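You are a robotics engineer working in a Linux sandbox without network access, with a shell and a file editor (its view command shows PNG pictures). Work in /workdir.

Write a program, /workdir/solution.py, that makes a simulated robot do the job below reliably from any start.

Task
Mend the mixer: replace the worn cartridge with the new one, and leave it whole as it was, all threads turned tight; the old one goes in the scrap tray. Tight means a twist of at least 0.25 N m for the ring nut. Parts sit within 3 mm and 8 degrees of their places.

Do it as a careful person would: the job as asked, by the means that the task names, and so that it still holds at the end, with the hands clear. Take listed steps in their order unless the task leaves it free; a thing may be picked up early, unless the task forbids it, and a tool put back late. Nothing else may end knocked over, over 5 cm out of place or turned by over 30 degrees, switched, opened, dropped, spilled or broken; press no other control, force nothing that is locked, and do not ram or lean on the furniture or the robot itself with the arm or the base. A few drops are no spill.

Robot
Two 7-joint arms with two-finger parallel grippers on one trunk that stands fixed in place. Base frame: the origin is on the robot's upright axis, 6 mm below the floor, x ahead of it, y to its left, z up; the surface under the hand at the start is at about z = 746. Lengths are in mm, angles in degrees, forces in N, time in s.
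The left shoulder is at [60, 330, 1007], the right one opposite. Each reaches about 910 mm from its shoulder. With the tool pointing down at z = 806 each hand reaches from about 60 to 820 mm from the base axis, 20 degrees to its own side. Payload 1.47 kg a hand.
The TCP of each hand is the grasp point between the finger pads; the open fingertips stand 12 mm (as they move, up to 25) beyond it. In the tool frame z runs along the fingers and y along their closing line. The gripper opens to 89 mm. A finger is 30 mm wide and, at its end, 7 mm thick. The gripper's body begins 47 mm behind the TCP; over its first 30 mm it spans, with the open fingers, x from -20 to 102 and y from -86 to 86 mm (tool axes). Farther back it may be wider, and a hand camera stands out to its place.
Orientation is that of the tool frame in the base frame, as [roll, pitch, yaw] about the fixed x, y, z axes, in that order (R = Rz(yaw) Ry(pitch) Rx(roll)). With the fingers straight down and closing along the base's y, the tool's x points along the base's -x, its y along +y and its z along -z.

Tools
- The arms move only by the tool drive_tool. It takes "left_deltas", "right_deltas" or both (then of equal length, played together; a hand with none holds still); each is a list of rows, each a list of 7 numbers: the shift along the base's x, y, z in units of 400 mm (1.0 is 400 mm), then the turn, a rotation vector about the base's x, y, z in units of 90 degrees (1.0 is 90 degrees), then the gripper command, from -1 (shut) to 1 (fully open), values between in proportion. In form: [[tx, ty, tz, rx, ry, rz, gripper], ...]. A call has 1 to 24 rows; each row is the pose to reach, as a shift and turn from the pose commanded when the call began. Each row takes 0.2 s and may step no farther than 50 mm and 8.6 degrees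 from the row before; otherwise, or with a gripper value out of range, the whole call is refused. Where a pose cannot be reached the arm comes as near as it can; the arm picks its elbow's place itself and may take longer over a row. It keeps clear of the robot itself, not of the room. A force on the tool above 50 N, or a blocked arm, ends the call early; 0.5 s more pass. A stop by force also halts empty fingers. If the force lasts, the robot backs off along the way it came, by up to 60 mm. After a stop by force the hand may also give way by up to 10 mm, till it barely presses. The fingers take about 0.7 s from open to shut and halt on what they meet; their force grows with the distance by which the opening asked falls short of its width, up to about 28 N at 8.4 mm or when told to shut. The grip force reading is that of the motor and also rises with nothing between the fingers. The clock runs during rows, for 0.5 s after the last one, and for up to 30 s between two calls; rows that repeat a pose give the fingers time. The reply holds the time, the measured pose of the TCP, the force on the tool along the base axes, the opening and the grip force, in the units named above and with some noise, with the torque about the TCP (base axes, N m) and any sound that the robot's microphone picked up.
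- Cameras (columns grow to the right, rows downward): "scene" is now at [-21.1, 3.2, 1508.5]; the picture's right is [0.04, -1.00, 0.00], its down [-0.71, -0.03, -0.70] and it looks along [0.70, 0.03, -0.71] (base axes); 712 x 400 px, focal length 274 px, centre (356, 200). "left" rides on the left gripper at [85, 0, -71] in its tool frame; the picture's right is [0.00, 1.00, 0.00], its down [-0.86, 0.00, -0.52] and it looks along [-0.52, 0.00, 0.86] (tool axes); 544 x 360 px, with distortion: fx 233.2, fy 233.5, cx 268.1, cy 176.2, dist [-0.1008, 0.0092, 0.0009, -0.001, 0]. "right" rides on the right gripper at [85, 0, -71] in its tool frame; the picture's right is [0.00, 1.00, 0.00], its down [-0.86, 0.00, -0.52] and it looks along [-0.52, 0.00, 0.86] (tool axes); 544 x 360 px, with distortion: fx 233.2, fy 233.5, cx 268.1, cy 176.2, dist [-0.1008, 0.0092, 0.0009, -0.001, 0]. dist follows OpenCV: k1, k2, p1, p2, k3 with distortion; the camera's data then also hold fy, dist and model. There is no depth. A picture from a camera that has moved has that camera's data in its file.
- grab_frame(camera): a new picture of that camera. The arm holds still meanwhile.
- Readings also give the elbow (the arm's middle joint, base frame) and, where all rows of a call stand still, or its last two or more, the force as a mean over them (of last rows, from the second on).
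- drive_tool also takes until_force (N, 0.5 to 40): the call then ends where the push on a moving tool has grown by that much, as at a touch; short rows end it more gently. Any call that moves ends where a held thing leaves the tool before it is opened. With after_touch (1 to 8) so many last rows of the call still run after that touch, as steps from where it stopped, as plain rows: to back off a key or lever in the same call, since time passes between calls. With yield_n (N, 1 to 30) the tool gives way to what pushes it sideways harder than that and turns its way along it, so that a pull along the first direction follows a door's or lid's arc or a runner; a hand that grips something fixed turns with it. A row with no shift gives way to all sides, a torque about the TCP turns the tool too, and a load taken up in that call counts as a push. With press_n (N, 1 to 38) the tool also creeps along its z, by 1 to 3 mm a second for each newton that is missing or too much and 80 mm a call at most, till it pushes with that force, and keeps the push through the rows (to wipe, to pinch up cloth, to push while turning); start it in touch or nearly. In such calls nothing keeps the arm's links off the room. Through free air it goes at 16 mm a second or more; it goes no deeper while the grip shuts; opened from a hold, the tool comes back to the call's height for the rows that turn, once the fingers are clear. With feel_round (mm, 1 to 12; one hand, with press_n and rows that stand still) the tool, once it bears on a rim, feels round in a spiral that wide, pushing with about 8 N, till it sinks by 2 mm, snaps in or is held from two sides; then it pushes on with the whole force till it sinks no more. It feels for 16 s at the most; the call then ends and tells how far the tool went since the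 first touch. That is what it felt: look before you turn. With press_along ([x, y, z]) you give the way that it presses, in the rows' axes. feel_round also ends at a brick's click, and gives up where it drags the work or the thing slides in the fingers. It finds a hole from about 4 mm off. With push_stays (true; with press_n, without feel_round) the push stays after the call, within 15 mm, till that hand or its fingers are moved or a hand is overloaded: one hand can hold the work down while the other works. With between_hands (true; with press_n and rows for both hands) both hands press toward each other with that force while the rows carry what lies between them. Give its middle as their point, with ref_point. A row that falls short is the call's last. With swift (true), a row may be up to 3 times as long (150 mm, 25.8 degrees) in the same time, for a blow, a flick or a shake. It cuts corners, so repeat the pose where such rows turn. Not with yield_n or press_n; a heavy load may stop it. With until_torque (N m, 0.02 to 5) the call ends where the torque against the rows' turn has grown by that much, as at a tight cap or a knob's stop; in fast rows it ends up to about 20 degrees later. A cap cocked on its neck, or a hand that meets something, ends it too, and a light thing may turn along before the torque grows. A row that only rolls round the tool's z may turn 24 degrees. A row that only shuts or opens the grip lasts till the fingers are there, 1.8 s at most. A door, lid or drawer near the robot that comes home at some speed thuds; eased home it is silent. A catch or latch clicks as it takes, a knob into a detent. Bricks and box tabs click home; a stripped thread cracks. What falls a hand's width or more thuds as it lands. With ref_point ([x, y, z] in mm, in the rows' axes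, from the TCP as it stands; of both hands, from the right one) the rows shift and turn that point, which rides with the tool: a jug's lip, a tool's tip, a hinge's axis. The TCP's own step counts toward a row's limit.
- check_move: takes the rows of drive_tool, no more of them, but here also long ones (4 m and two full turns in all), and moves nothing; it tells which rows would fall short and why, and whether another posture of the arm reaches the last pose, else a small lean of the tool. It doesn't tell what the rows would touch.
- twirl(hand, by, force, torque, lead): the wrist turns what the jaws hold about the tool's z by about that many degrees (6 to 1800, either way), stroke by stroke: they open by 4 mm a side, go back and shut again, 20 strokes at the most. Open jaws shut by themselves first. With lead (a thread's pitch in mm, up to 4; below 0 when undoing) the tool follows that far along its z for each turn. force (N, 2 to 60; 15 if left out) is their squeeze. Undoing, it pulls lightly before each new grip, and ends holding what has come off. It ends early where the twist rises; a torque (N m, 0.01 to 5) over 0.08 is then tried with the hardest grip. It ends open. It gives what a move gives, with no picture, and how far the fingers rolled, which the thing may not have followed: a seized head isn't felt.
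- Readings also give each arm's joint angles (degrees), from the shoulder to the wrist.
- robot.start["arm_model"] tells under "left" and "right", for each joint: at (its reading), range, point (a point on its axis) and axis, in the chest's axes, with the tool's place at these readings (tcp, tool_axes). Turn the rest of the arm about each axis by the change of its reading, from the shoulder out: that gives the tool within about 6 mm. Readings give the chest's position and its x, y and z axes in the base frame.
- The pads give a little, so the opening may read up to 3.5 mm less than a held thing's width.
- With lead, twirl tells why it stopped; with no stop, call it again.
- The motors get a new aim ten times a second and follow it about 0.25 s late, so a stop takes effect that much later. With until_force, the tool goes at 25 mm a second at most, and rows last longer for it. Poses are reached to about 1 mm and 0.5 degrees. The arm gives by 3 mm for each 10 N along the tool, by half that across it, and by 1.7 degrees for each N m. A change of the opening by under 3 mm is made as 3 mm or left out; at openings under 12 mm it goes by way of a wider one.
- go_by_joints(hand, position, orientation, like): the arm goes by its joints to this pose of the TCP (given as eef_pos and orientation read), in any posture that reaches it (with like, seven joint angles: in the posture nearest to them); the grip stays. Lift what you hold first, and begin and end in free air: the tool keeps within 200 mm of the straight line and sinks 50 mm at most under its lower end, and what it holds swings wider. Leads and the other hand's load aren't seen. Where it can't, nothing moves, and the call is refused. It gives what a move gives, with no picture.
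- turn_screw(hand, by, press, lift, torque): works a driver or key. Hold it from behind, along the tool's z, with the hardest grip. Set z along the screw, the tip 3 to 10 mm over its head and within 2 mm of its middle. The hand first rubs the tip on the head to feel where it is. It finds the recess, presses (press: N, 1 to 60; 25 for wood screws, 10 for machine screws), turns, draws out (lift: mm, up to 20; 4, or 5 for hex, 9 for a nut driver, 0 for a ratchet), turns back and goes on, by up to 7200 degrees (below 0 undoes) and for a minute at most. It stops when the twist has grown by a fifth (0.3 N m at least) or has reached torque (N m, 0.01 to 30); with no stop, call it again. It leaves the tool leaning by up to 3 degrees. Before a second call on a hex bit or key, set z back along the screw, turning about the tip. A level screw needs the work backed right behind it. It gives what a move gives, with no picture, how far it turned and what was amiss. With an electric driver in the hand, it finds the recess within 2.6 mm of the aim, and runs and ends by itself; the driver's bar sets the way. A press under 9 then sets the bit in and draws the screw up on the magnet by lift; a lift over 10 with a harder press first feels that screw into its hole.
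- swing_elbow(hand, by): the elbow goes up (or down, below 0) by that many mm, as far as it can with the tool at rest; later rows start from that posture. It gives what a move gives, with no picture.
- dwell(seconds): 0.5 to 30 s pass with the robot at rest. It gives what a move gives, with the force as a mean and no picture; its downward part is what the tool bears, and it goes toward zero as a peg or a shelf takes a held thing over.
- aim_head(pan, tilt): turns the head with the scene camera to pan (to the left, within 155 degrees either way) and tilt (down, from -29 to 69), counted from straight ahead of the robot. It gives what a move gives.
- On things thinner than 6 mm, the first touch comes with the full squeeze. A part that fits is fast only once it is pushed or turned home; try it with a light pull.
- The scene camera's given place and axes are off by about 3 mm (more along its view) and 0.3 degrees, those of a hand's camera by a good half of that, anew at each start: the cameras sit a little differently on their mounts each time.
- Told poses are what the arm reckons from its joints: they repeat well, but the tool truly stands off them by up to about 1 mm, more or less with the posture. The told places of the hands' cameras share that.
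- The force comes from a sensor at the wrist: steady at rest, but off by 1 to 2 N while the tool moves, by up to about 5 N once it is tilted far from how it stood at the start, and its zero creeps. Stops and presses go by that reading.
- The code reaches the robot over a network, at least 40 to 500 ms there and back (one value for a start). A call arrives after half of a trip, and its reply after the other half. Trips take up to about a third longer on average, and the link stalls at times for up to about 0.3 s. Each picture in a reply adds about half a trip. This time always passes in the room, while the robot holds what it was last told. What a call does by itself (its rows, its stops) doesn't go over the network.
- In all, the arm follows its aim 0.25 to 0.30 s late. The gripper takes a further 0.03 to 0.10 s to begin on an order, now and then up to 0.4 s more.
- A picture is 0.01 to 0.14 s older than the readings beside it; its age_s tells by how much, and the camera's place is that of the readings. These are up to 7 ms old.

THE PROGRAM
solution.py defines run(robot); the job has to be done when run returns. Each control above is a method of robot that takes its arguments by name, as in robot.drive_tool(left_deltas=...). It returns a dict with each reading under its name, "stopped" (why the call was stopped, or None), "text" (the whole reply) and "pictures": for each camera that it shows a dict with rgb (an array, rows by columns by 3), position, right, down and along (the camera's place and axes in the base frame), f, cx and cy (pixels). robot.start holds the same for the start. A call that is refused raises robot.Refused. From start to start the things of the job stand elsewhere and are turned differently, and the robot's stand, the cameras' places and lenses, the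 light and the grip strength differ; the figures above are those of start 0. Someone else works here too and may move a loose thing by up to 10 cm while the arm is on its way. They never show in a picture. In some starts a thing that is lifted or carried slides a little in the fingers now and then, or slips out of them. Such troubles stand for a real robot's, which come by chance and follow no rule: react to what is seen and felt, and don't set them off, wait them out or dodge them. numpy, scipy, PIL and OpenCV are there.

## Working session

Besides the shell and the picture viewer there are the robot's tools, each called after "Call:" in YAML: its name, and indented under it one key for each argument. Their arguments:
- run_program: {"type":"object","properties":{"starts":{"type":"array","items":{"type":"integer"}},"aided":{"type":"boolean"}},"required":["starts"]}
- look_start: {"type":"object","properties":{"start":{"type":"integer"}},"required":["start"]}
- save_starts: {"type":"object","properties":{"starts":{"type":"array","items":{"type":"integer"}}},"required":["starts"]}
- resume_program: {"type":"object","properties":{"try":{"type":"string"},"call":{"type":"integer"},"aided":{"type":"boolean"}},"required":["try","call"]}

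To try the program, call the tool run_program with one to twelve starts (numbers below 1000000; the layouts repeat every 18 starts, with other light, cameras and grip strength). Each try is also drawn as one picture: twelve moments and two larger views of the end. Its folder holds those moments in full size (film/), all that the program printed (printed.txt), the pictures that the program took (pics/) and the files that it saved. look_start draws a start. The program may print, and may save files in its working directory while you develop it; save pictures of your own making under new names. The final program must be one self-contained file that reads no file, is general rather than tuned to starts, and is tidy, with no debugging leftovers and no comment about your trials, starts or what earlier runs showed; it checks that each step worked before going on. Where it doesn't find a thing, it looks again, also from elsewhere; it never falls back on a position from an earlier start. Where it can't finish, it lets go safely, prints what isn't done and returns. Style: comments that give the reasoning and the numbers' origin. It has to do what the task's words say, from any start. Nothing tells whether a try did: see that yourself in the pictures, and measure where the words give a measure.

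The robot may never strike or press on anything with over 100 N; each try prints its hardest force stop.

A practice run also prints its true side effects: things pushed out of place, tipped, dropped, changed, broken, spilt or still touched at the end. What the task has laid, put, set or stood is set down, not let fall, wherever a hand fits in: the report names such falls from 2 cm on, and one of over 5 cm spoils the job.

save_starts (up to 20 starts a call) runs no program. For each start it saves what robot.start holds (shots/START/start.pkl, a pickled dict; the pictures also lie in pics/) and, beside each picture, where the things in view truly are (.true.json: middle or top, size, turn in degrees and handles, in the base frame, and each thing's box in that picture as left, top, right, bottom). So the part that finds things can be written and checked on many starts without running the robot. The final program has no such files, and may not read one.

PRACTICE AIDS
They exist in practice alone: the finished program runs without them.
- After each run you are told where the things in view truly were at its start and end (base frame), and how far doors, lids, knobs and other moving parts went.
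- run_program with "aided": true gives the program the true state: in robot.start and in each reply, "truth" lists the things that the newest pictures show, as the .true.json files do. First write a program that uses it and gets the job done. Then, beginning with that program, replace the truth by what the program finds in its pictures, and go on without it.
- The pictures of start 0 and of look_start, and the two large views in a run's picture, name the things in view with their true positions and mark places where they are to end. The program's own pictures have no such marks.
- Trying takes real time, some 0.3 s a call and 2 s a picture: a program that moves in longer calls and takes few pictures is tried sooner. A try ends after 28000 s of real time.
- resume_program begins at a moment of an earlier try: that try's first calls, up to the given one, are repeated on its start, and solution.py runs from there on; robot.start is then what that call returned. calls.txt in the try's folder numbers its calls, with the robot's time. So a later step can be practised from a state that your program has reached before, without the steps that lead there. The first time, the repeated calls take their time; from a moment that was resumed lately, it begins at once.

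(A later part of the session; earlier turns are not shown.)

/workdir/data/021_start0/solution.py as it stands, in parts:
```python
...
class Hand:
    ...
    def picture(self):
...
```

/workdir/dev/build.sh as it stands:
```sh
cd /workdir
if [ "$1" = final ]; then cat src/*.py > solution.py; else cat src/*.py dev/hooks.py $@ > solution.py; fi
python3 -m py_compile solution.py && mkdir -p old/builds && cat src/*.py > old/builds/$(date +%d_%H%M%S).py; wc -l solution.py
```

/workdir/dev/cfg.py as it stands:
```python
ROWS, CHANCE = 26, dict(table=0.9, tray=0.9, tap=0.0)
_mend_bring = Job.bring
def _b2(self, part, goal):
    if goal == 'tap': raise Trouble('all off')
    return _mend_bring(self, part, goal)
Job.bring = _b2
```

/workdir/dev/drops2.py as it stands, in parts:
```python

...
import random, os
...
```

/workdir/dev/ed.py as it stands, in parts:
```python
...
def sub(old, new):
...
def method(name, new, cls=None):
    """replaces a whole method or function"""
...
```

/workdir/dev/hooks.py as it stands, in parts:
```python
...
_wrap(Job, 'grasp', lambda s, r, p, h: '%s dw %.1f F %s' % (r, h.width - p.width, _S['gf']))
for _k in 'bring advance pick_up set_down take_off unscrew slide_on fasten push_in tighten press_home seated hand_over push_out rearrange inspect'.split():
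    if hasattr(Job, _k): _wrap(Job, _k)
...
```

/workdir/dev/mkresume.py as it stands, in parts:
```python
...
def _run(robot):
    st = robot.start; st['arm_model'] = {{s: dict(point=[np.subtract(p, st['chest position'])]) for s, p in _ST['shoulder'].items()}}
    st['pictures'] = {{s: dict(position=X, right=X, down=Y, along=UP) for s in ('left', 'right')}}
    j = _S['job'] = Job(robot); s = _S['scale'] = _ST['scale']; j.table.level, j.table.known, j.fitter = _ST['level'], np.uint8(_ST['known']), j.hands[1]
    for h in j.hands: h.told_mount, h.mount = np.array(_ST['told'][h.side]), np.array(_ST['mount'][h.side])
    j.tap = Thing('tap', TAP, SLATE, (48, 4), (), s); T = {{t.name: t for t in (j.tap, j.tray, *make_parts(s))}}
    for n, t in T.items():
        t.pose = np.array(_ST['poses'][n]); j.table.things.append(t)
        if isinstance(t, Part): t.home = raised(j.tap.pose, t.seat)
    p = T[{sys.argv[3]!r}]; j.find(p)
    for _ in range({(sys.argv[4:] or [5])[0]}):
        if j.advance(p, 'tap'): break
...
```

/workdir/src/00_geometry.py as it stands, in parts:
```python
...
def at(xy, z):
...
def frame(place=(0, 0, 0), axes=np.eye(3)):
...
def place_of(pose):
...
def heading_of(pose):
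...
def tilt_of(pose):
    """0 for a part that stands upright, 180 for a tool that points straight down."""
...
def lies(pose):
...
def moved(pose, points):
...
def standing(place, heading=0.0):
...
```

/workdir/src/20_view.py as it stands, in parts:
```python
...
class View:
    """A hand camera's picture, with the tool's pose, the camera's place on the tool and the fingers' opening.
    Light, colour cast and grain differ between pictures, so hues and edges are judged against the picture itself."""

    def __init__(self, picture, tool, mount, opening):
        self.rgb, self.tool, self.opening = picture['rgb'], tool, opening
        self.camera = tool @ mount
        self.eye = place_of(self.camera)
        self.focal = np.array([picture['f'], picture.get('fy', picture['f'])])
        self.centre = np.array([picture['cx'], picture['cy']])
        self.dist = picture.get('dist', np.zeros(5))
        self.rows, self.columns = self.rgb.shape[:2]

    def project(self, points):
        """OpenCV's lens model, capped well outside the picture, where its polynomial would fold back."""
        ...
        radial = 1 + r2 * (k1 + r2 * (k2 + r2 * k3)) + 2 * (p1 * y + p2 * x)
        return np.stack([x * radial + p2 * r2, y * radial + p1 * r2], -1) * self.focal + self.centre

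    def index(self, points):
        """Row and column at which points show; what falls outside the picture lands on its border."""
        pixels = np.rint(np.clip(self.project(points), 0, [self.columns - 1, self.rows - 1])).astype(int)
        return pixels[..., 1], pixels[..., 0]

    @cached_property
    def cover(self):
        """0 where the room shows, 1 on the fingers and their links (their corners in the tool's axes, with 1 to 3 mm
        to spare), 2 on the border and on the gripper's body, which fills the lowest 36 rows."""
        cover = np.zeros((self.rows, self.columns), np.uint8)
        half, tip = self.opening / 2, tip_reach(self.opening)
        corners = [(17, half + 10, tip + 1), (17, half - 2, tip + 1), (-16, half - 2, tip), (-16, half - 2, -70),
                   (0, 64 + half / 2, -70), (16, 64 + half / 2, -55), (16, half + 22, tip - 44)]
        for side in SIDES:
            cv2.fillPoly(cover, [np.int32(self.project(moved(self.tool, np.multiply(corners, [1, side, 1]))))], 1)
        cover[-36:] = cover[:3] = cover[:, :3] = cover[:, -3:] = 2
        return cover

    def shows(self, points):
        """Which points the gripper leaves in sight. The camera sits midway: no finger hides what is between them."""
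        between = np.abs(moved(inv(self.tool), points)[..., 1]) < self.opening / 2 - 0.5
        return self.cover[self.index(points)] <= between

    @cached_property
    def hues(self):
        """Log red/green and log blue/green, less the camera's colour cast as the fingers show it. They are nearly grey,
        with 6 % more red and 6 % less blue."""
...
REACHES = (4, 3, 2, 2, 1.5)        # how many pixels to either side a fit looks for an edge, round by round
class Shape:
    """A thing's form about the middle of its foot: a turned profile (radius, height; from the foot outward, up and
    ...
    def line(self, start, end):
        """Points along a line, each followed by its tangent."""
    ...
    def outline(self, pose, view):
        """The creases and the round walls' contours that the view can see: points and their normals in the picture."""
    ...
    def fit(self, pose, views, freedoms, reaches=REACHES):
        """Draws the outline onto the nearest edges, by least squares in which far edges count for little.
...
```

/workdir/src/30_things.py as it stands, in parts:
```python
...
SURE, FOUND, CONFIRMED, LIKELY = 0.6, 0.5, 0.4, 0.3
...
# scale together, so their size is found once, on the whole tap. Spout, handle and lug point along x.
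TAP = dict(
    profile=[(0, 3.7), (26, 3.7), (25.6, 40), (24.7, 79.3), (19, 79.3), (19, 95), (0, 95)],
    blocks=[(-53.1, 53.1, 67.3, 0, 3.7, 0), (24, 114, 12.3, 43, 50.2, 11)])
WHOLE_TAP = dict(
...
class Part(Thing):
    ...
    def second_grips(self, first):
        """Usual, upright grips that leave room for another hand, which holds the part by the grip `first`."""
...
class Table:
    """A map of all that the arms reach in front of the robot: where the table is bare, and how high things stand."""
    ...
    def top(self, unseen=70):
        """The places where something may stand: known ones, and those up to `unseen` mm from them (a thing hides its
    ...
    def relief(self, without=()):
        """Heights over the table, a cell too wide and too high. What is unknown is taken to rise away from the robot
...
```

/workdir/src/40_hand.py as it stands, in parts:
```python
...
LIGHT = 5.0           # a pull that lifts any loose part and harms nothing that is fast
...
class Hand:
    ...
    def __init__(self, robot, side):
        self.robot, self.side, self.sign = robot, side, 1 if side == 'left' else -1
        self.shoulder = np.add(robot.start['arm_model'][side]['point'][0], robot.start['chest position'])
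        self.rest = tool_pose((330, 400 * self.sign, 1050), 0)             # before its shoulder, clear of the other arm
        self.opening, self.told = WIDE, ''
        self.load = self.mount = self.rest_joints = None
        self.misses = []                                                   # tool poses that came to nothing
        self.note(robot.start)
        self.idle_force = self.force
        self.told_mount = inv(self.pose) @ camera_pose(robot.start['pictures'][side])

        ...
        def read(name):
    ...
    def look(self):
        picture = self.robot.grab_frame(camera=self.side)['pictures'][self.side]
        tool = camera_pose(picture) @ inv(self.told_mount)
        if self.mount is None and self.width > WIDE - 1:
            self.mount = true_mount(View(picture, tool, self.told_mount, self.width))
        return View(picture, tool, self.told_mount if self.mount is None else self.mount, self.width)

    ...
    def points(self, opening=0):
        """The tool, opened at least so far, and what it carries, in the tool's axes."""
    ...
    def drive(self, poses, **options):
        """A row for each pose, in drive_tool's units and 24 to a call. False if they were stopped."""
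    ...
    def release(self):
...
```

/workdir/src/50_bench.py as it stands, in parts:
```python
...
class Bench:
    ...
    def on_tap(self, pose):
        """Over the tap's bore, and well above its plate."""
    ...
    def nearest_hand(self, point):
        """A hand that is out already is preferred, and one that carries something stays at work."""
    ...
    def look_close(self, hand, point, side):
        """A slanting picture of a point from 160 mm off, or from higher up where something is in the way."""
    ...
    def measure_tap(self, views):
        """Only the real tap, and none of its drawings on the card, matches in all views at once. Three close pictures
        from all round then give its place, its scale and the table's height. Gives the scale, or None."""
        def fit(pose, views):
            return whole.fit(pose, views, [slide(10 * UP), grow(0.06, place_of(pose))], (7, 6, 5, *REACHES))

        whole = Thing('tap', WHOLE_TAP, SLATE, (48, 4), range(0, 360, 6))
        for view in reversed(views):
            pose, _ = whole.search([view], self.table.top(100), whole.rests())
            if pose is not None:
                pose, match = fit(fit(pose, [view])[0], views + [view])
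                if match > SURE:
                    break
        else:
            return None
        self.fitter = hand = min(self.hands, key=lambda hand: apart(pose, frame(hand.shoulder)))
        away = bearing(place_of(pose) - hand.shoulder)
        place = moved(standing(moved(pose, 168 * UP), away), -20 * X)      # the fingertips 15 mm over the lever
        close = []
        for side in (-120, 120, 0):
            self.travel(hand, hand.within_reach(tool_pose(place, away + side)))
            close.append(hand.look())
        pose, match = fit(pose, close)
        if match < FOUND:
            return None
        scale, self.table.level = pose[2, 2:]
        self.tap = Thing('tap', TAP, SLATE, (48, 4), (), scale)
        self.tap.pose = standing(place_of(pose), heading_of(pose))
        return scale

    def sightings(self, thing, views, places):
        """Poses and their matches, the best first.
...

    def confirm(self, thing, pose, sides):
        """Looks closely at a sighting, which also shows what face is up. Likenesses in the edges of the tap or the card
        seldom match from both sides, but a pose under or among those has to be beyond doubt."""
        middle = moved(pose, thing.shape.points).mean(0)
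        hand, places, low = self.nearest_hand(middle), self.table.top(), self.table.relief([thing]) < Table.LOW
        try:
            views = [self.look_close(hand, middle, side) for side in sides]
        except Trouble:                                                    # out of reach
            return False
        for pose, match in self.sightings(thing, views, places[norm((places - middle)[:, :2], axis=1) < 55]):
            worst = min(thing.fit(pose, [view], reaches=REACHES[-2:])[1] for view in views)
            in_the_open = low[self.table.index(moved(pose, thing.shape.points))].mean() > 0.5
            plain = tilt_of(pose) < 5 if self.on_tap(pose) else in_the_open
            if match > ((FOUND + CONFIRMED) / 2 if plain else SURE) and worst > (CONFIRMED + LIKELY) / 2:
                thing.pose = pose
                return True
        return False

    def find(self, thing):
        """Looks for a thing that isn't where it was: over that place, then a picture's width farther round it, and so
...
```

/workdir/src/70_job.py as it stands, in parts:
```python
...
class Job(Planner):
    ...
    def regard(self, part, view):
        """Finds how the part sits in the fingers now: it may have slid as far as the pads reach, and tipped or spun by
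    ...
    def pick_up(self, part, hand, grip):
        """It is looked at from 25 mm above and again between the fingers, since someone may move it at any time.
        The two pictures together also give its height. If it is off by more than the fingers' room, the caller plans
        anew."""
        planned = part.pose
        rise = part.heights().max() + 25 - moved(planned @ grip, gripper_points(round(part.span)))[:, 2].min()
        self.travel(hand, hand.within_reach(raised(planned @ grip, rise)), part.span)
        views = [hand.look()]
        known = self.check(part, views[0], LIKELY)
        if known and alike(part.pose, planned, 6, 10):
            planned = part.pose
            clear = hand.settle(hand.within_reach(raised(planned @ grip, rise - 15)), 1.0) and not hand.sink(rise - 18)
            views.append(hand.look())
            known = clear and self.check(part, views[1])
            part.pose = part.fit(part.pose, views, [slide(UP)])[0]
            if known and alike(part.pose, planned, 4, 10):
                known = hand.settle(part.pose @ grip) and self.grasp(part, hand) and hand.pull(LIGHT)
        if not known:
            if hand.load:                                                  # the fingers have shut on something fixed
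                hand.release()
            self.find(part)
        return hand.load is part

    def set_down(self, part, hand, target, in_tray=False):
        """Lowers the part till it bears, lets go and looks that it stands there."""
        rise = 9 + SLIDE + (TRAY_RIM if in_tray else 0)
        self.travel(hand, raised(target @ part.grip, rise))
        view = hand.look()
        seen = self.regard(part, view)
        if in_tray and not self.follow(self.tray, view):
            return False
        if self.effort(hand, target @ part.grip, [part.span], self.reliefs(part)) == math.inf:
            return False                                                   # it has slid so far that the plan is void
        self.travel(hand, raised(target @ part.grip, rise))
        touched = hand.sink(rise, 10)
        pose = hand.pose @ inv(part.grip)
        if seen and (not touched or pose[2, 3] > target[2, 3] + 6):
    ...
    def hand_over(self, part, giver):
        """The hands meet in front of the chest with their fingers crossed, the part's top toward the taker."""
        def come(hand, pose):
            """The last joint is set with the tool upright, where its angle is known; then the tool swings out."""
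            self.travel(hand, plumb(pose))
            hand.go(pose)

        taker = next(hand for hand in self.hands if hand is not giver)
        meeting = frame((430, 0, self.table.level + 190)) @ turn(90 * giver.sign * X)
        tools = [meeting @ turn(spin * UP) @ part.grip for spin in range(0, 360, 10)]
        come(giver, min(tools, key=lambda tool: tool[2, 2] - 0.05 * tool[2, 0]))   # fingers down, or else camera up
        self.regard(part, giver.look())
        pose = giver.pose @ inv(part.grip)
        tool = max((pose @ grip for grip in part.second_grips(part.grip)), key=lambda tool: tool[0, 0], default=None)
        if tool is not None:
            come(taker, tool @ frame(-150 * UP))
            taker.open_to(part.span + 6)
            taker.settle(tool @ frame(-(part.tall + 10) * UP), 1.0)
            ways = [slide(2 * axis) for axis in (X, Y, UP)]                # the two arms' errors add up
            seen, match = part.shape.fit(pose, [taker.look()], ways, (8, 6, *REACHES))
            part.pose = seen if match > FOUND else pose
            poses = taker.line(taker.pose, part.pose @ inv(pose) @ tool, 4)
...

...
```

```bash
cd /workdir; cut -c1-170 runs/065_start336/log.txt | tr -s ' ' | head -70
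```

```text
 452 c 4 p 1 sightings ring nut 0.52:601,-218,766:t89 0.50:582,90,758:t180 0.40:582,93,740:t0 
 474 c 10 p 3 sightings ring nut 0.46:611,-262,765:t91 
 474 c 10 p 3 confirm ring nut True 
 474 c 10 p 3 find ring nut None m0.46 [ 611.3 -262.9 765.4] h8.2 t91.6 (4s cpu)
 474 c 10 p 3 plan ring nut None 
 474 c 10 p 3 plan ring nut None 
 474 c 10 p 3 plan ring nut None 
 474 c 10 p 3 plan ring nut left cost 134 side 170 lean 62 -> [439. -30. 743.4] h89.9 t0.0 
 474 c 10 p 3 plan ring nut None 
 474 c 10 p 3 plan ring nut left cost 19 side 20 lean -90 -> [436. -36. 767.1] h38.2 t91.6 
 474 c 10 p 3 plan ring nut left cost 136 side 170 lean 62 -> [439. -30. 743.4] h89.9 t0.0 
 474 c 10 p 3 plan ring nut left cost 142 side -170 lean 62 -> [439. -30. 743.4] h59.9 t0.0 
 474 c 10 p 3 plan ring nut right cost 182 side -170 lean 62 -> [439. -30. 743.4] h89.9 t0.0 
 474 c 10 p 3 plan ring nut None 
 474 c 10 p 3 plan ring nut left cost 4 side 10 lean -90 -> [457. -30. 767.1] h158.2 t91.6 
 474 c 10 p 3 plan ring nut None 
 474 c 10 p 3 plan ring nut left cost 11 side 10 lean -90 -> [460. -30. 767.1] h-171.8 t91.6 
 474 c 10 p 3 plan ring nut left cost 167 side 180 lean 62 -> [439. -30. 743.4] h89.9 t0.0 
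 474 c 10 p 3 plan ring nut left cost 136 side 180 lean 62 -> [439. -30. 743.4] h89.9 t0.0 
 474 c 10 p 3 plan ring nut None 
 474 c 10 p 3 plan ring nut left cost 24 side -20 lean -90 -> [439. -39. 767.1] h-81.8 t91.6 
 474 c 10 p 3 plan ring nut None 
 474 c 10 p 3 plan ring nut left cost 27 side -20 lean -90 -> [433. -36. 767.1] h-51.8 t91.6 
 474 c 10 p 3 plan ring nut left cost 133 side 170 lean 62 -> [439. -30. 743.4] h89.9 t0.0 
 474 c 10 p 3 plan ring nut None 
 474 c 10 p 3 push_out ring nut False (6s cpu)
 474 c 10 p 3 rearrange ring nut RAISED Trouble('no hand can get at the ring nut')
 474 c 10 p 3 advance ring nut RAISED Trouble('no hand can get at the ring nut')
 474 c 10 p 3 Traceback (most recent call last):
 File "solution.py", line 1772, in run
 _run(_Spy(robot))
 ~~~~^^^^^^^^^^^^^
 File "solution.py", line 1793, in _run
 if j.advance(p, 'tap'): break
 ~~~~~~~~~^^^^^^^^^^
 File "solution.py", line 1674, in g
 r = f(self, *a, **k)
 File "solution.py", line 1353, in advance
 self.rearrange(part)
 ~~~~~~~~~~~~~~^^^^^^
 File "solution.py", line 1674, in g
 r = f(self, *a, **k)
 File "solution.py", line 1379, in rearrange
 raise Trouble(f'no hand can get at the {part.name}')
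<run_path>.Trouble: no hand can get at the ring nut

 474 c 10 p 3 END cpu 23
```

```bash
cd /workdir; python3 - <<'E'
import sys; sys.path.insert(0,'dev')
from ed import *
method('confirm','''
    def confirm(self, thing, pose, sides):
        """Looks closely at a sighting, which also shows what face is up. Likenesses in the edges of tap, tray or card
        seldom match from both sides, but a pose among those has to be beyond doubt, a lying one the more so."""
        middle = moved(pose, thing.shape.points).mean(0)
        hand, places, low = self.nearest_hand(middle), self.table.top(), self.table.relief([thing]) < Table.LOW
        try:
            views = [self.look_close(hand, middle, side) for side in sides]
        except Trouble:                                                    # out of reach
            return False
        for pose, match in self.sightings(thing, views, places[norm((places - middle)[:, :2], axis=1) < 55]):
            worst = min(thing.fit(pose, [view], reaches=REACHES[-2:])[1] for view in views)
            in_the_open = low[self.table.index(moved(pose, thing.shape.points))].mean() > (0.8 if lies(pose) else 0.5)
            plain = tilt_of(pose) < 5 if self.on_tap(pose) else in_the_open
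            if match > ((FOUND + CONFIRMED) / 2 if plain else SURE) and worst > (CONFIRMED + LIKELY) / 2:
                thing.pose = pose
                return True
        return False
''')
E
sh dev/build.sh dev/resume.py
```

```text
1799 solution.py
```

Call:
resume_program:
  try: "064_start336"
  call: 126
  aided: true

```text
start 336: the program crashed; ended at 747 s after 99 calls; force stops 0; side effects: none; picture: runs/066_start336/film.png
truly, at the start (base frame, mm): new cartridge middle [745.0, -64.0, 779.0], turned 55.0 degrees; dome cover middle [678.0, 74.0, 844.0], turned -90.0 degrees; tap lever middle [648.0, 74.0, 877.0], turned -90.0 degrees; scrap top [666.0, -233.0, 747.0], turned -169.0 degrees
truly, at the end (base frame, mm): 
Traceback (most recent call last):
  File "solution.py", line 1772, in run
    _run(_Spy(robot))
    ~~~~^^^^^^^^^^^^^
  File "solution.py", line 1791, in _run
    p = T['ring nut']; j.find(p)
                       ~~~~~~^^^
  File "solution.py", line 1674, in g
    r = f(self, *a, **k)
  File "solution.py", line 1108, in find
    raise Trouble(f'the {thing.name} is not to be found')
<run_path>.Trouble: the ring nut is not to be found
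```

```bash
cd /workdir; cut -c1-170 runs/066_start336/log.txt | grep -v " plan " | tr -s ' ' | head -50
```

```text
 452 c 4 p 1 sightings ring nut 0.55:601,-216,766:t89 0.46:582,90,758:t180 
 473 c 10 p 3 sightings ring nut 
 473 c 10 p 3 confirm ring nut False 
 493 c 16 p 5 sightings ring nut 0.42:581,90,758:t180 0.40:580,92,743:t0 
 493 c 16 p 5 confirm ring nut False 
 509 c 22 p 7 sightings ring nut 0.61:751,111,766:t89 0.54:583,90,758:t180 
 526 c 27 p 9 sightings ring nut 
 526 c 27 p 9 confirm ring nut False 
 538 c 31 p11 sightings ring nut 0.54:581,90,758:t180 0.51:581,91,743:t0 
 538 c 31 p11 confirm ring nut False 
 548 c 35 p13 sightings ring nut 0.60:583,91,758:t180 0.51:583,90,743:t0 0.48:582,99,766:t89 
 565 c 40 p15 sightings ring nut 
 565 c 40 p15 confirm ring nut False 
 578 c 45 p17 sightings ring nut 0.51:584,90,740:t0 0.48:583,88,758:t180 
 596 c 50 p19 sightings ring nut 0.44:581,90,758:t180 0.40:581,89,743:t0 
 596 c 50 p19 confirm ring nut False 
 617 c 57 p21 sightings ring nut 0.64:583,90,758:t180 0.58:584,98,766:t89 0.51:583,90,743:t0 
 630 c 61 p23 sightings ring nut 0.53:581,90,758:t180 0.53:580,90,739:t0 
 630 c 61 p23 confirm ring nut False 
 644 c 66 p25 sightings ring nut 0.41:583,90,755:t180 
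 662 c 71 p27 sightings ring nut 
 662 c 71 p27 confirm ring nut False 
 674 c 76 p29 sightings ring nut 
 690 c 81 p31 sightings ring nut 0.61:582,91,758:t180 0.54:580,97,766:t89 0.43:583,90,743:t0 
 703 c 85 p33 sightings ring nut 0.55:581,90,758:t180 0.43:581,90,743:t0 
 703 c 85 p33 confirm ring nut False 
 712 c 89 p35 sightings ring nut 0.46:719,-219,766:t89 0.46:583,90,758:t180 0.41:584,94,746:t0 
 733 c 95 p37 sightings ring nut 
 733 c 95 p37 confirm ring nut False 
 746 c 99 p39 sightings ring nut 
 746 c 99 p39 confirm ring nut False 
 746 c 99 p39 find ring nut RAISED Trouble('the ring nut is not to be found')
 746 c 99 p39 Traceback (most recent call last):
 File "solution.py", line 1772, in run
 _run(_Spy(robot))
 ~~~~^^^^^^^^^^^^^
 File "solution.py", line 1791, in _run
 p = T['ring nut']; j.find(p)
 ~~~~~~^^^
 File "solution.py", line 1674, in g
 r = f(self, *a, **k)
 File "solution.py", line 1108, in find
 raise Trouble(f'the {thing.name} is not to be found')
<run_path>.Trouble: the ring nut is not to be found

 746 c 99 p39 END cpu 34
```

```bash
cd /workdir; python3 - <<'E'
import sys; sys.path.insert(0,'dev')
from ed import *
sub('''    """A hand camera's picture, with the tool's pose, the camera's place on the tool and the fingers' opening.
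    Light, colour cast and grain differ between pictures, so hues and edges are judged against the picture itself."""

    def __init__(self, picture, tool, mount, opening):
        self.rgb, self.tool, self.opening = picture['rgb'], tool, opening
''','''    """A hand camera's picture, with the tool's pose, the camera's place on the tool, the fingers' opening and, once it
    is known, the spout's outline. Light, colour cast and grain differ between pictures, so hues and edges are judged
    against the picture itself."""

    def __init__(self, picture, tool, mount, opening, spout=None):
        self.rgb, self.tool, self.opening, self.spout = picture['rgb'], tool, opening, spout
''')
method('shows','''
    @cached_property
    def eaves(self):
        """For each pixel, the height under which the spout hides what lies there."""
        eaves = np.zeros((self.rows, self.columns), np.float32)
        if self.spout is not None:
            cv2.fillConvexPoly(eaves, cv2.convexHull(np.int32(self.project(self.spout))), self.spout[:, 2].min())
        return eaves

    def shows(self, points):
        """Which points gripper and spout leave in sight. The camera sits midway: no finger hides what lies between."""
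        between, pixels = np.abs(moved(inv(self.tool), points)[..., 1]) < self.opening / 2 - 0.5, self.index(points)
        return (self.cover[pixels] <= between) & (points[..., 2] > self.eaves[pixels])
''')
sub("self.told_mount if self.mount is None else self.mount, self.width)","self.told_mount if self.mount is None else self.mount, self.width, self.spout)")
sub("self.load = self.mount = self.rest_joints = None","self.load = self.mount = self.rest_joints = self.spout = None")
sub('''TAP = dict(
    profile=[(0, 3.7), (26, 3.7), (25.6, 40), (24.7, 79.3), (19, 79.3), (19, 95), (0, 95)],
    blocks=[(-53.1, 53.1, 67.3, 0, 3.7, 0), (24, 114, 12.3, 43, 50.2, 11)])''','''SPOUT = dict(blocks=[(24, 114, 12.3, 43, 50.2, 11)])
TAP = dict(
    profile=[(0, 3.7), (26, 3.7), (25.6, 40), (24.7, 79.3), (19, 79.3), (19, 95), (0, 95)],
    blocks=SPOUT['blocks'] + [(-53.1, 53.1, 67.3, 0, 3.7, 0)])''')
sub('''        self.tap.pose = standing(place_of(pose), heading_of(pose))
''','''        self.tap.pose = standing(place_of(pose), heading_of(pose))
        for hand in self.hands:
            hand.spout = moved(self.tap.pose, Shape(**SPOUT, scale=scale).points)
''')
s=open('dev/mkresume.py').read()
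s=s.replace("    p = T[{sys","    for h in j.hands: h.spout = moved(j.tap.pose, Shape(**SPOUT, scale=s).points)\n    p = T[{sys")
open('dev/mkresume.py','w').write(s)
E
awk 'length>120' src/*.py; cd dev; python3 mkresume.py 064_start336 19 'ring nut' 6; cd ..; sh dev/build.sh dev/resume.py
```

```text
1812 solution.py
```

Call:
resume_program:
  try: "064_start336"
  call: 126
  aided: true

```text
start 336: the program ran to its end; ended at 819 s after 105 calls; force stops 0; side effects: none; picture: runs/067_start336/film.png
truly, at the start (base frame, mm): new cartridge middle [745.0, -64.0, 779.0], turned 55.0 degrees; dome cover middle [678.0, 74.0, 844.0], turned -90.0 degrees; tap lever middle [648.0, 74.0, 877.0], turned -90.0 degrees; scrap top [666.0, -233.0, 747.0], turned -169.0 degrees
truly, at the end (base frame, mm):
```

```bash
cd /workdir; cut -c1-150 runs/067_start336/log.txt | grep -v " plan " | tr -s ' ' | head -50
```

```text
 452 c 4 p 1 sightings ring nut 0.61:582,90,758:t180 0.54:601,-216,766:t89 0.49:582,93,743:t0 
 471 c 9 p 3 sightings ring nut 0.64:582,92,740:t0 0.63:582,90,758:t180 
 471 c 9 p 3 confirm ring nut True 
 471 c 9 p 3 find ring nut None m0.64 [582.8 92.1 740.3] h-98.5 t0.0 
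 471 c 9 p 3 PUSH 76 left [623.4 110. 775.1] h-0.0 t157.6 [-50. 0. 0.]
 512 c 12 p 3 sink False 
 528 c 20 p 5 sightings ring nut 0.67:553,75,758:t180 0.59:619,-232,766:t89 0.53:553,76,743:t0 
 546 c 25 p 7 sightings ring nut 0.60:553,75,758:t180 0.45:556,76,743:t0 
 546 c 25 p 7 confirm ring nut True 
 546 c 25 p 7 find ring nut None m0.60 [553.2 75.6 758.5] h-98.5 t180.0 
 546 c 25 p 7 push_out ring nut True (16s cpu)
 546 c 25 p 7 rearrange ring nut None (38s cpu)
 546 c 25 p 7 advance ring nut False (38s cpu)
 555 c 28 p 8 check ring nut True m0.44 [553.7 75.3 758.5] h-98.5 t180.0 
 559 c 30 p 8 sink False 
 559 c 31 p 9 check ring nut True m0.47 [554. 75.8 758.5] h-98.5 t180.0 
 568 c 37 p 9 grasp ring nut True dw 0.7 F 27.8 
 572 c 40 p 9 strain +1 True n3 gone 6.0 peak 0.6 side 0.3 gap 20.9 
 572 c 40 p 9 pick_up ring nut True 
 582 c 44 p10 regard ring nut m0.30 d[ 2.6 -0.1 2.1] rot[-0. 21.1 -0. ] 
 591 c 46 p10 said: the right wrist leant on something, up to 53 N | stopped in row 15 (right hand): the arm was blocked; the commanded pose is 
 600 c 50 p11 hand_over sees [-1.2 2.6 -2.5] m0.26
 615 c 55 p11 hand_over ring nut None 
 615 c 55 p11 rearrange ring nut None 
 615 c 55 p11 advance ring nut False 
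 633 c 59 p12 regard ring nut m0.35 d[-7.4 0.1 -2.1] rot[-0. 19.7 -0. ] 
 639 c 61 p12 sink True gap 35.7 
 639 c 61 p12 set_down ring nut False 
 639 c 61 p12 rearrange ring nut None (7s cpu)
 639 c 61 p12 advance ring nut False (7s cpu)
 649 c 63 p13 regard ring nut m0.50 d[-11.5 0. 9.6] rot[-0. 17.3 0. ] 
 649 c 63 p13 set_down ring nut False 
 649 c 63 p13 rearrange ring nut None 
 649 c 63 p13 advance ring nut False 
 653 c 65 p14 regard ring nut m0.52 d[-0.2 -0. 0. ] rot[-0. 0. -0.] 
 658 c 67 p14 sink True gap 31.9 
 661 c 70 p15 check ring nut False m0.49 [475.5 128.4 770.8] h-113.5 t131.7 
 670 c 75 p17 sightings ring nut 0.96:497,112,743:t0 0.64:756,111,766:t89 0.48:496,112,758:t180 
 687 c 80 p19 sightings ring nut 0.85:496,111,743:t0 0.47:496,111,757:t180 
 687 c 80 p19 confirm ring nut True 
 687 c 80 p19 find ring nut None m0.85 [496.7 111.8 743.4] h-113.5 t0.0 
 687 c 80 p19 set_down ring nut True 
 687 c 80 p19 rearrange ring nut None (5s cpu)
 687 c 80 p19 advance ring nut False (5s cpu)
 695 c 83 p20 check ring nut True m0.79 [497.2 111.8 743.4] h-113.5 t0.0 
 699 c 85 p20 sink False 
 699 c 86 p21 check ring nut True m0.76 [497.4 111.8 743.4] h-113.5 t0.0 
 708 c 92 p21 grasp ring nut True dw 1.0 F 27.5 
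 712 c 95 p21 strain +1 True n3 gone 6.3 peak 0.6 side 0.6 gap 5.6 
 712 c 95 p21 pick_up ring nut True 
```

```bash
cd /workdir; tail -22 runs/067_start336/log.txt | grep -v " plan " | cut -c1-130 | tr -s ' '; sed -n 30,44p runs/067_start336/log.joints; python3 dev/mont.py pics/m.png 3 0.9 $(ls runs/067_start336/pics/*.png | grep -v "000_" | sed -n 7,12p); ls runs/067_start336/pics/*.png | head -14 | tr '\n' ' '
```

```text
 687 c 80 p19 find ring nut None m0.85 [496.7 111.8 743.4] h-113.5 t0.0 
 687 c 80 p19 set_down ring nut True 
 687 c 80 p19 rearrange ring nut None (5s cpu)
 687 c 80 p19 advance ring nut False (5s cpu)
 695 c 83 p20 check ring nut True m0.79 [497.2 111.8 743.4] h-113.5 t0.0 
 699 c 85 p20 sink False 
 699 c 86 p21 check ring nut True m0.76 [497.4 111.8 743.4] h-113.5 t0.0 
 708 c 92 p21 grasp ring nut True dw 1.0 F 27.5 
 712 c 95 p21 strain +1 True n3 gone 6.3 peak 0.6 side 0.6 gap 5.6 
 712 c 95 p21 pick_up ring nut True 
 718 c 97 p22 regard ring nut m0.73 d[-0.3 -0. 0. ] rot[ 0. -0. -0.] 
 725 c 99 p22 sink True gap 4.2 
 725 c 99 p22 slide_on ring nut True 
 792 c102 p22 said: fingers rolled: 990.0 | strokes: 7
 817 c103 p22 said: fingers rolled: 129.0 | strokes: 3 | stopped: the twist at the wrist rose to the torque asked for
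 817 c103 p22 tighten ring nut True 
 818 c105 p23 rise -0.50 score 49 next 1
 818 c105 p23 seated ring nut True 
 818 c105 p23 fasten ring nut True 
 818 c105 p23 advance ring nut True 
 818 c105 p23 END cpu 60
38 left 551.0 76.0 776.0 10 | 53.0 30.0 -25.0 118.0 22.0 27.0 -6.0 | 5.0 25.0 13.0 213.0
39 left 551.0 76.0 779.0 10 | 53.0 29.0 -25.0 118.0 21.0 27.0 -5.0 | 5.0 25.0 13.0 213.0
40 left 551.0 76.0 778.0 10 | 53.0 29.0 -25.0 118.0 21.0 27.0 -6.0 | 5.0 25.0 13.0 213.0
41 left 430.0 14.0 936.0 0 | 82.0 7.0 -42.0 116.0 5.0 59.0 126.0 | 0.0 59.0 130.0 202.0
42 left 430.0 14.0 936.0 0 | 82.0 7.0 -42.0 116.0 5.0 59.0 126.0 | 0.0 59.0 130.0 202.0
43 left 431.0 14.0 936.0 80 | 77.0 18.0 -65.0 140.0 104.0 89.0 35.0 | -97.0 74.0 32.0 344.0
45 right 431.0 -165.0 868.0 0 | 13.0 -4.0 11.0 139.0 1.0 45.0 23.0 | 0.0 45.0 24.0 302.0
46 right 432.0 -166.0 869.0 110 | -10.0 44.0 -5.0 127.0 80.0 115.0 -81.0 | 79.0 112.0 -81.0 282.0
47 right 432.0 -166.0 869.0 110 | -10.0 44.0 -5.0 127.0 80.0 115.0 -81.0 | 79.0 112.0 -81.0 282.0
48 right 430.0 -56.0 909.0 111 | -2.0 36.0 5.0 133.0 95.0 108.0 -78.0 | 96.0 110.0 -78.0 308.0
49 right 431.0 -48.0 913.0 111 | -1.0 36.0 6.0 133.0 96.0 107.0 -78.0 | 98.0 110.0 -78.0 308.0
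51 right 431.0 -45.0 914.0 111 | -1.0 36.0 6.0 133.0 97.0 107.0 -78.0 | 99.0 110.0 -78.0 307.0
52 right 430.0 -101.0 893.0 111 | -6.0 40.0 1.0 131.0 88.0 111.0 -80.0 | 89.0 111.0 -80.0 301.0
53 right 431.0 -210.0 892.0 111 | -15.0 42.0 -6.0 126.0 75.0 118.0 -78.0 | 73.0 115.0 -77.0 279.0
54 right 431.0 -211.0 893.0 0 | 4.0 -10.0 13.0 140.0 3.0 50.0 16.0 | 0.0 50.0 18.0 308.0
runs/067_start336/pics/157_left.png runs/067_start336/pics/159_left.png runs/067_start336/pics/161_left.png runs/067_start336/pics/165_left.png runs/067_start336/pics/175_left.png runs/067_start336/pics/177_left.png runs/067_start336/pics/180_left.png runs/067_start336/pics/183_left.png runs/067_start336/pics/186_left.png runs/067_start336/pics/189_left.png runs/067_start336/pics/203_left.png runs/067_start336/pics/210_right.png runs/067_start336/pics/220_left.png runs/067_start336/pics/224_left.png 
```

View /workdir/pics/m.png

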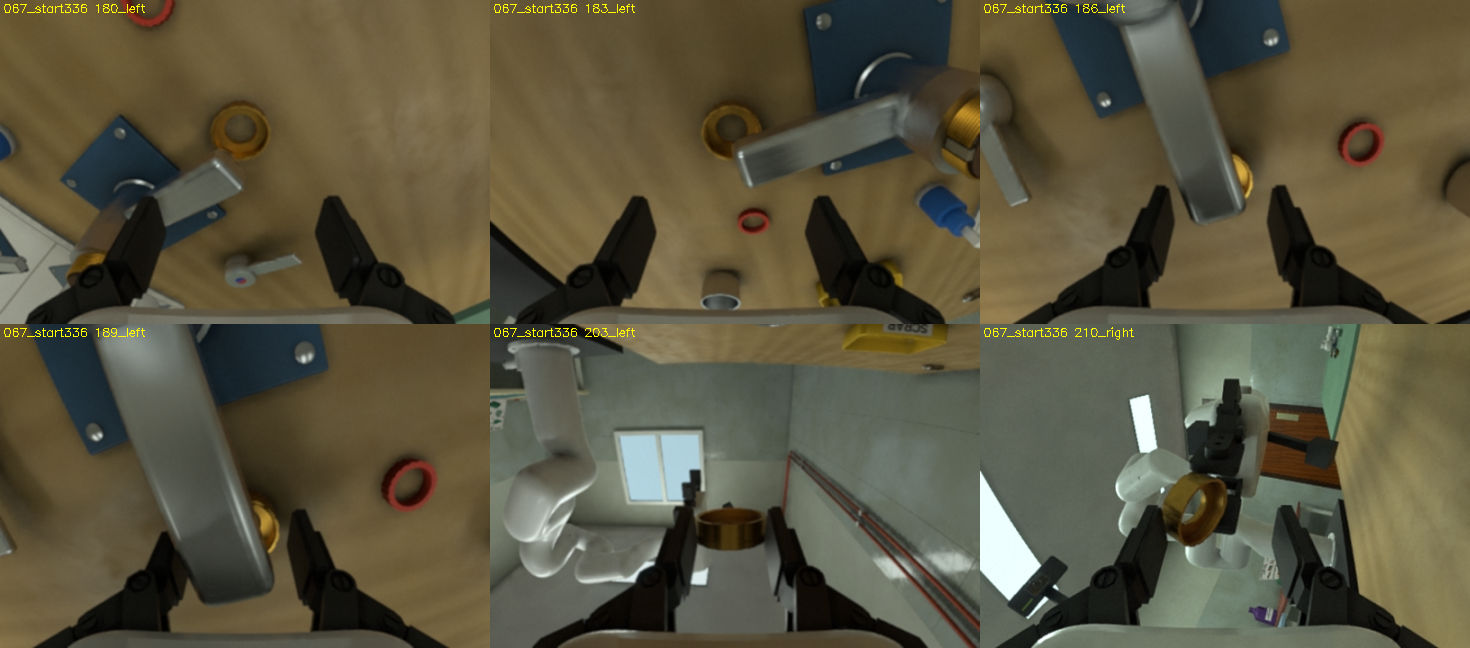

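```bash
cd /workdir; python3 - <<'E'
import sys; sys.path.insert(0,'dev')
from ed import *
sub('''                hand.release()
            self.find(part)
        return hand.load is part
''','''                hand.release()
            self.find(part)
        elif hand.load:
            self.draw_out(part, hand)
        return hand.load is part

    def draw_out(self, part, hand):
        """A part that reaches under the spout would catch on it, so it is drawn out level, 10 mm at a time."""
        for _ in range(8):
            points = moved(hand.pose @ inv(part.grip), part.shape.points)
            under = points[cdist(points[:, :2], hand.spout[:, :2]).min(1) < 4]
            if not len(under):
                break
            way = at(place_of(hand.pose) - under.mean(0), 0)
            if not hand.drive(hand.line(hand.pose, frame(10 * way / norm(way)) @ hand.pose, 4), until_force=LIGHT):
                break
''')
sub('''        self.regard(part, giver.look())
        pose = giver.pose @ inv(part.grip)
        tool = max((pose @ grip for grip in part.second_grips(part.grip)), key=lambda tool: tool[0, 0], default=None)
        if tool is not None:
''','''        grips = part.second_grips(part.grip) if self.regard(part, giver.look()) else []
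        pose = giver.pose @ inv(part.grip)
        tool = max((pose @ grip for grip in grips), key=lambda tool: tool[0, 0], default=None)
        if grips and tilt_of(tool) > 80:                                   # pointing up, its wrist would meet the table
''')
sub("hand_over push_out rearrange","hand_over push_out draw_out rearrange")
E
awk 'length>120' src/*.py; echo "ROWS, CHANCE = 30, dict(table=0.35, tray=0.0, tap=0.5)" > dev/cfg.py; sh dev/build.sh dev/drops2.py dev/cfg.py
```

```text
1829 solution.py
```

Call:
run_program:
  starts: [347,348,349,350,351,352,353,354,355,356,357,358]
  aided: true

```text
start 347: the program ran to its end; ended at 1197 s after 462 calls; force stops 0; side effects: none; picture: runs/068_start347/film.png
truly, at the start (base frame, mm): new cartridge middle [551.0, -18.0, 771.0], turned 152.0 degrees; dome cover middle [676.0, 149.0, 834.0], turned -89.0 degrees; tap lever middle [646.0, 148.0, 867.0], turned -89.0 degrees; scrap top [689.0, -28.0, 739.0], turned 24.0 degrees
truly, at the end (base frame, mm): dome cover middle [676.0, 149.0, 834.0], turned 36.0 degrees; tap lever middle [646.0, 149.0, 867.0], turned -90.0 degrees; worn cartridge middle [689.0, -26.0, 775.0], turned -97.0 degrees; scrap top [689.0, -28.0, 739.0], turned 24.0 degrees

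start 348: the program ran to its end; ended at 1632 s after 674 calls; force stops 1, the hardest at 50 N; side effects: none; picture: runs/068_start348/film.png
truly, at the start (base frame, mm): new cartridge middle [765.0, 81.0, 765.0], turned 43.0 degrees; dome cover middle [690.0, 224.0, 828.0], turned -91.0 degrees; tap lever middle [661.0, 225.0, 860.0], turned -91.0 degrees; scrap top [531.0, 154.0, 734.0], turned 50.0 degrees; scrap tray middle [531.0, 154.0, 743.0], turned 50.0 degrees
truly, at the end (base frame, mm): dome cover middle [690.0, 224.0, 828.0], turned -86.0 degrees; tap lever middle [661.0, 225.0, 860.0], turned -91.0 degrees; worn cartridge middle [530.0, 155.0, 769.0], turned -101.0 degrees; scrap top [531.0, 154.0, 734.0], turned 50.0 degrees; scrap tray middle [531.0, 154.0, 743.0], turned 50.0 degrees

start 349: the program ran to its end; ended at 603 s after 207 calls; force stops 0; side effects: none; picture: runs/068_start349/film.png
truly, at the start (base frame, mm): new cartridge middle [541.0, 259.0, 769.0], turned 147.0 degrees; dome cover middle [669.0, 238.0, 831.0], turned -87.0 degrees; tap lever middle [639.0, 237.0, 864.0], turned -87.0 degrees; scrap top [510.0, 54.0, 737.0], turned -13.0 degrees; scrap tray middle [510.0, 54.0, 747.0], turned -13.0 degrees
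truly, at the end (base frame, mm): new cartridge middle [474.0, 277.0, 750.0], turned -107.0 degrees; hot stop ring middle [516.0, 352.0, 737.0], turned -87.0 degrees; ring nut middle [560.0, 324.0, 741.0], turned 88.0 degrees; dome cover middle [430.0, 475.0, 751.0], turned -164.0 degrees; tap lever middle [638.0, 388.0, 748.0], turned -87.0 degrees; worn cartridge middle [515.0, 54.0, 773.0], turned -122.0 degrees; scrap top [510.0, 54.0, 737.0], turned -13.0 degrees
Stopped: the right hand does not get to [472. 274. 827.]. Not done: new cartridge to the tap; ring nut to the tap; stop ring to the tap; dome to the tap; lever to the tap.

start 350: the program ran to its end; ended at 901 s after 389 calls; force stops 0; side effects: none; picture: runs/068_start350/film.png
truly, at the start (base frame, mm): new cartridge middle [714.0, -126.0, 770.0], turned 112.0 degrees; dome cover middle [669.0, 180.0, 831.0], turned -87.0 degrees; tap lever middle [641.0, 178.0, 862.0], turned -87.0 degrees; scrap top [685.0, 32.0, 740.0], turned -103.0 degrees
truly, at the end (base frame, mm): dome cover middle [669.0, 180.0, 831.0], turned -86.0 degrees; tap lever middle [641.0, 178.0, 862.0], turned -87.0 degrees; worn cartridge middle [685.0, 33.0, 774.0], turned -104.0 degrees; scrap top [685.0, 32.0, 740.0], turned -103.0 degrees

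start 351: the program ran to its end; ended at 957 s after 444 calls; force stops 0; side effects: none; picture: runs/068_start351/film.png
truly, at the start (base frame, mm): new cartridge middle [527.0, -64.0, 775.0], turned -45.0 degrees; dome cover middle [724.0, 163.0, 840.0], turned -92.0 degrees; tap lever middle [693.0, 164.0, 873.0], turned -92.0 degrees; scrap top [692.0, -88.0, 742.0], turned -79.0 degrees
truly, at the end (base frame, mm): dome cover middle [724.0, 163.0, 840.0], turned -93.0 degrees; tap lever middle [693.0, 164.0, 873.0], turned -92.0 degrees; worn cartridge middle [691.0, -86.0, 779.0], turned -106.0 degrees; scrap top [692.0, -88.0, 742.0], turned -79.0 degrees

start 352: the program ran to its end; ended at 538 s after 163 calls; force stops 0; side effects: mx dome is still touched; picture: runs/068_start352/film.png
truly, at the start (base frame, mm): new cartridge middle [722.0, 24.0, 776.0], turned -36.0 degrees; dome cover middle [719.0, 161.0, 840.0], turned -96.0 degrees; tap lever middle [689.0, 164.0, 874.0], turned -96.0 degrees; scrap top [582.0, -149.0, 743.0], turned -124.0 degrees; scrap tray middle [582.0, -149.0, 753.0], turned -124.0 degrees
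truly, at the end (base frame, mm): new cartridge middle [722.0, 24.0, 776.0], turned -36.0 degrees; hot stop ring middle [719.0, 161.0, 847.0], turned -96.0 degrees; ring nut middle [719.0, 161.0, 836.0], turned -96.0 degrees; dome cover middle [186.0, -104.0, 744.0], turned -116.0 degrees; tap lever middle [652.0, 320.0, 754.0], turned -91.0 degrees; worn cartridge middle [718.0, 161.0, 838.0], turned -96.0 degrees; scrap top [582.0, -149.0, 743.0], turned -124.0 degrees
Stopped: the dome is not to be found. Not done: dome to the table; stop ring to the table; ring nut to the table; worn cartridge to the tray; new cartridge to the tap; ring nut to the tap; stop ring to the tap; dome to the tap; lever to the tap.

start 353: the program ran to its end; ended at 978 s after 365 calls; force stops 0; side effects: none; picture: runs/068_start353/film.png
truly, at the start (base frame, mm): new cartridge middle [576.0, 206.0, 768.0], turned 123.0 degrees; dome cover middle [703.0, 304.0, 834.0], turned -84.0 degrees; tap lever middle [673.0, 300.0, 867.0], turned -84.0 degrees; scrap top [546.0, 56.0, 735.0], turned -102.0 degrees; scrap tray middle [546.0, 56.0, 745.0], turned -102.0 degrees
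truly, at the end (base frame, mm): dome cover middle [703.0, 304.0, 834.0], turned -125.0 degrees; tap lever middle [673.0, 300.0, 867.0], turned -84.0 degrees; worn cartridge middle [547.0, 58.0, 772.0], turned -103.0 degrees; scrap top [546.0, 56.0, 735.0], turned -102.0 degrees

start 354: the program ran to its end; ended at 2987 s after 826 calls; force stops 0; side effects: none; picture: runs/068_start354/film.png
truly, at the start (base frame, mm): new cartridge middle [745.0, -64.0, 779.0], turned 55.0 degrees; dome cover middle [678.0, 74.0, 844.0], turned -90.0 degrees; tap lever middle [648.0, 74.0, 877.0], turned -90.0 degrees; scrap top [665.0, -234.0, 747.0], turned -169.0 degrees
truly, at the end (base frame, mm): new cartridge middle [677.0, 74.0, 841.0], turned -90.0 degrees; dome cover middle [678.0, 74.0, 844.0], turned -90.0 degrees; tap lever middle [572.0, 192.0, 760.0], turned -145.0 degrees; worn cartridge middle [665.0, -231.0, 783.0], turned -109.0 degrees; scrap top [665.0, -234.0, 747.0], turned -169.0 degrees
Stopped: the lever does not get to the tap. Not done: lever to the tap.

start 355: the program ran to its end; ended at 1048 s after 461 calls; force stops 0; side effects: mx stop on the floor; picture: runs/068_start355/film.png
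truly, at the start (base frame, mm): new cartridge middle [793.0, 91.0, 777.0], turned 104.0 degrees; dome cover middle [706.0, 196.0, 841.0], turned -86.0 degrees; tap lever middle [676.0, 194.0, 875.0], turned -86.0 degrees; scrap top [624.0, 30.0, 745.0], turned 108.0 degrees; scrap tray middle [624.0, 30.0, 754.0], turned 108.0 degrees
truly, at the end (base frame, mm): new cartridge middle [705.0, 196.0, 839.0], turned -86.0 degrees; ring nut middle [706.0, 196.0, 837.0], turned -122.0 degrees; dome cover middle [501.0, 351.0, 759.0], turned -87.0 degrees; tap lever middle [640.0, 346.0, 755.0], turned -85.0 degrees; worn cartridge middle [624.0, 30.0, 781.0], turned -103.0 degrees; scrap top [624.0, 30.0, 745.0], turned 108.0 degrees
Stopped: the stop ring is not to be found. Not done: stop ring to the tap; dome to the tap; lever to the tap.

start 356: the program ran to its end; ended at 923 s after 394 calls; force stops 0; side effects: none; picture: runs/068_start356/film.png
truly, at the start (base frame, mm): new cartridge middle [652.0, -27.0, 766.0], turned 163.0 degrees; dome cover middle [719.0, 103.0, 826.0], turned -83.0 degrees; tap lever middle [691.0, 100.0, 857.0], turned -83.0 degrees; scrap top [889.0, -162.0, 735.0], turned -110.0 degrees
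truly, at the end (base frame, mm): dome cover middle [719.0, 103.0, 826.0], turned -83.0 degrees; tap lever middle [691.0, 100.0, 857.0], turned -84.0 degrees; worn cartridge middle [888.0, -161.0, 769.0], turned -35.0 degrees; scrap top [889.0, -162.0, 735.0], turned -110.0 degrees

start 357: the program ran to its end; ended at 712 s after 252 calls; force stops 0; side effects: none; picture: runs/068_start357/film.png
truly, at the start (base frame, mm): new cartridge middle [540.0, 200.0, 777.0], turned -164.0 degrees; dome cover middle [686.0, 278.0, 840.0], turned -84.0 degrees; tap lever middle [657.0, 275.0, 873.0], turned -84.0 degrees; scrap top [602.0, -56.0, 745.0], turned -59.0 degrees; scrap tray middle [602.0, -56.0, 755.0], turned -59.0 degrees
truly, at the end (base frame, mm): new cartridge middle [654.0, 111.0, 757.0], turned -7.0 degrees; hot stop ring middle [539.0, 104.0, 745.0], turned -82.0 degrees; ring nut middle [496.0, 416.0, 749.0], turned -90.0 degrees; dome cover middle [618.0, 83.0, 759.0], turned -78.0 degrees; tap lever middle [602.0, 423.0, 756.0], turned -84.0 degrees; worn cartridge middle [603.0, -53.0, 781.0], turned -119.0 degrees; scrap top [602.0, -56.0, 745.0], turned -59.0 degrees
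Stopped: no hand can get at the new cartridge. Not done: new cartridge to the tap; ring nut to the tap; stop ring to the tap; dome to the tap; lever to the tap.

start 358: the program ran to its end; ended at 1273 s after 522 calls; force stops 0; side effects: none; picture: runs/068_start358/film.png
truly, at the start (base frame, mm): new cartridge middle [719.0, 37.0, 768.0], turned -21.0 degrees; dome cover middle [699.0, 164.0, 829.0], turned -93.0 degrees; tap lever middle [671.0, 165.0, 860.0], turned -93.0 degrees; scrap top [571.0, -50.0, 738.0], turned 136.0 degrees; scrap tray middle [571.0, -50.0, 747.0], turned 136.0 degrees
truly, at the end (base frame, mm): dome cover middle [699.0, 164.0, 829.0], turned -95.0 degrees; tap lever middle [671.0, 166.0, 860.0], turned -94.0 degrees; worn cartridge middle [573.0, -51.0, 772.0], turned -119.0 degrees; scrap top [571.0, -50.0, 738.0], turned 136.0 degrees
```

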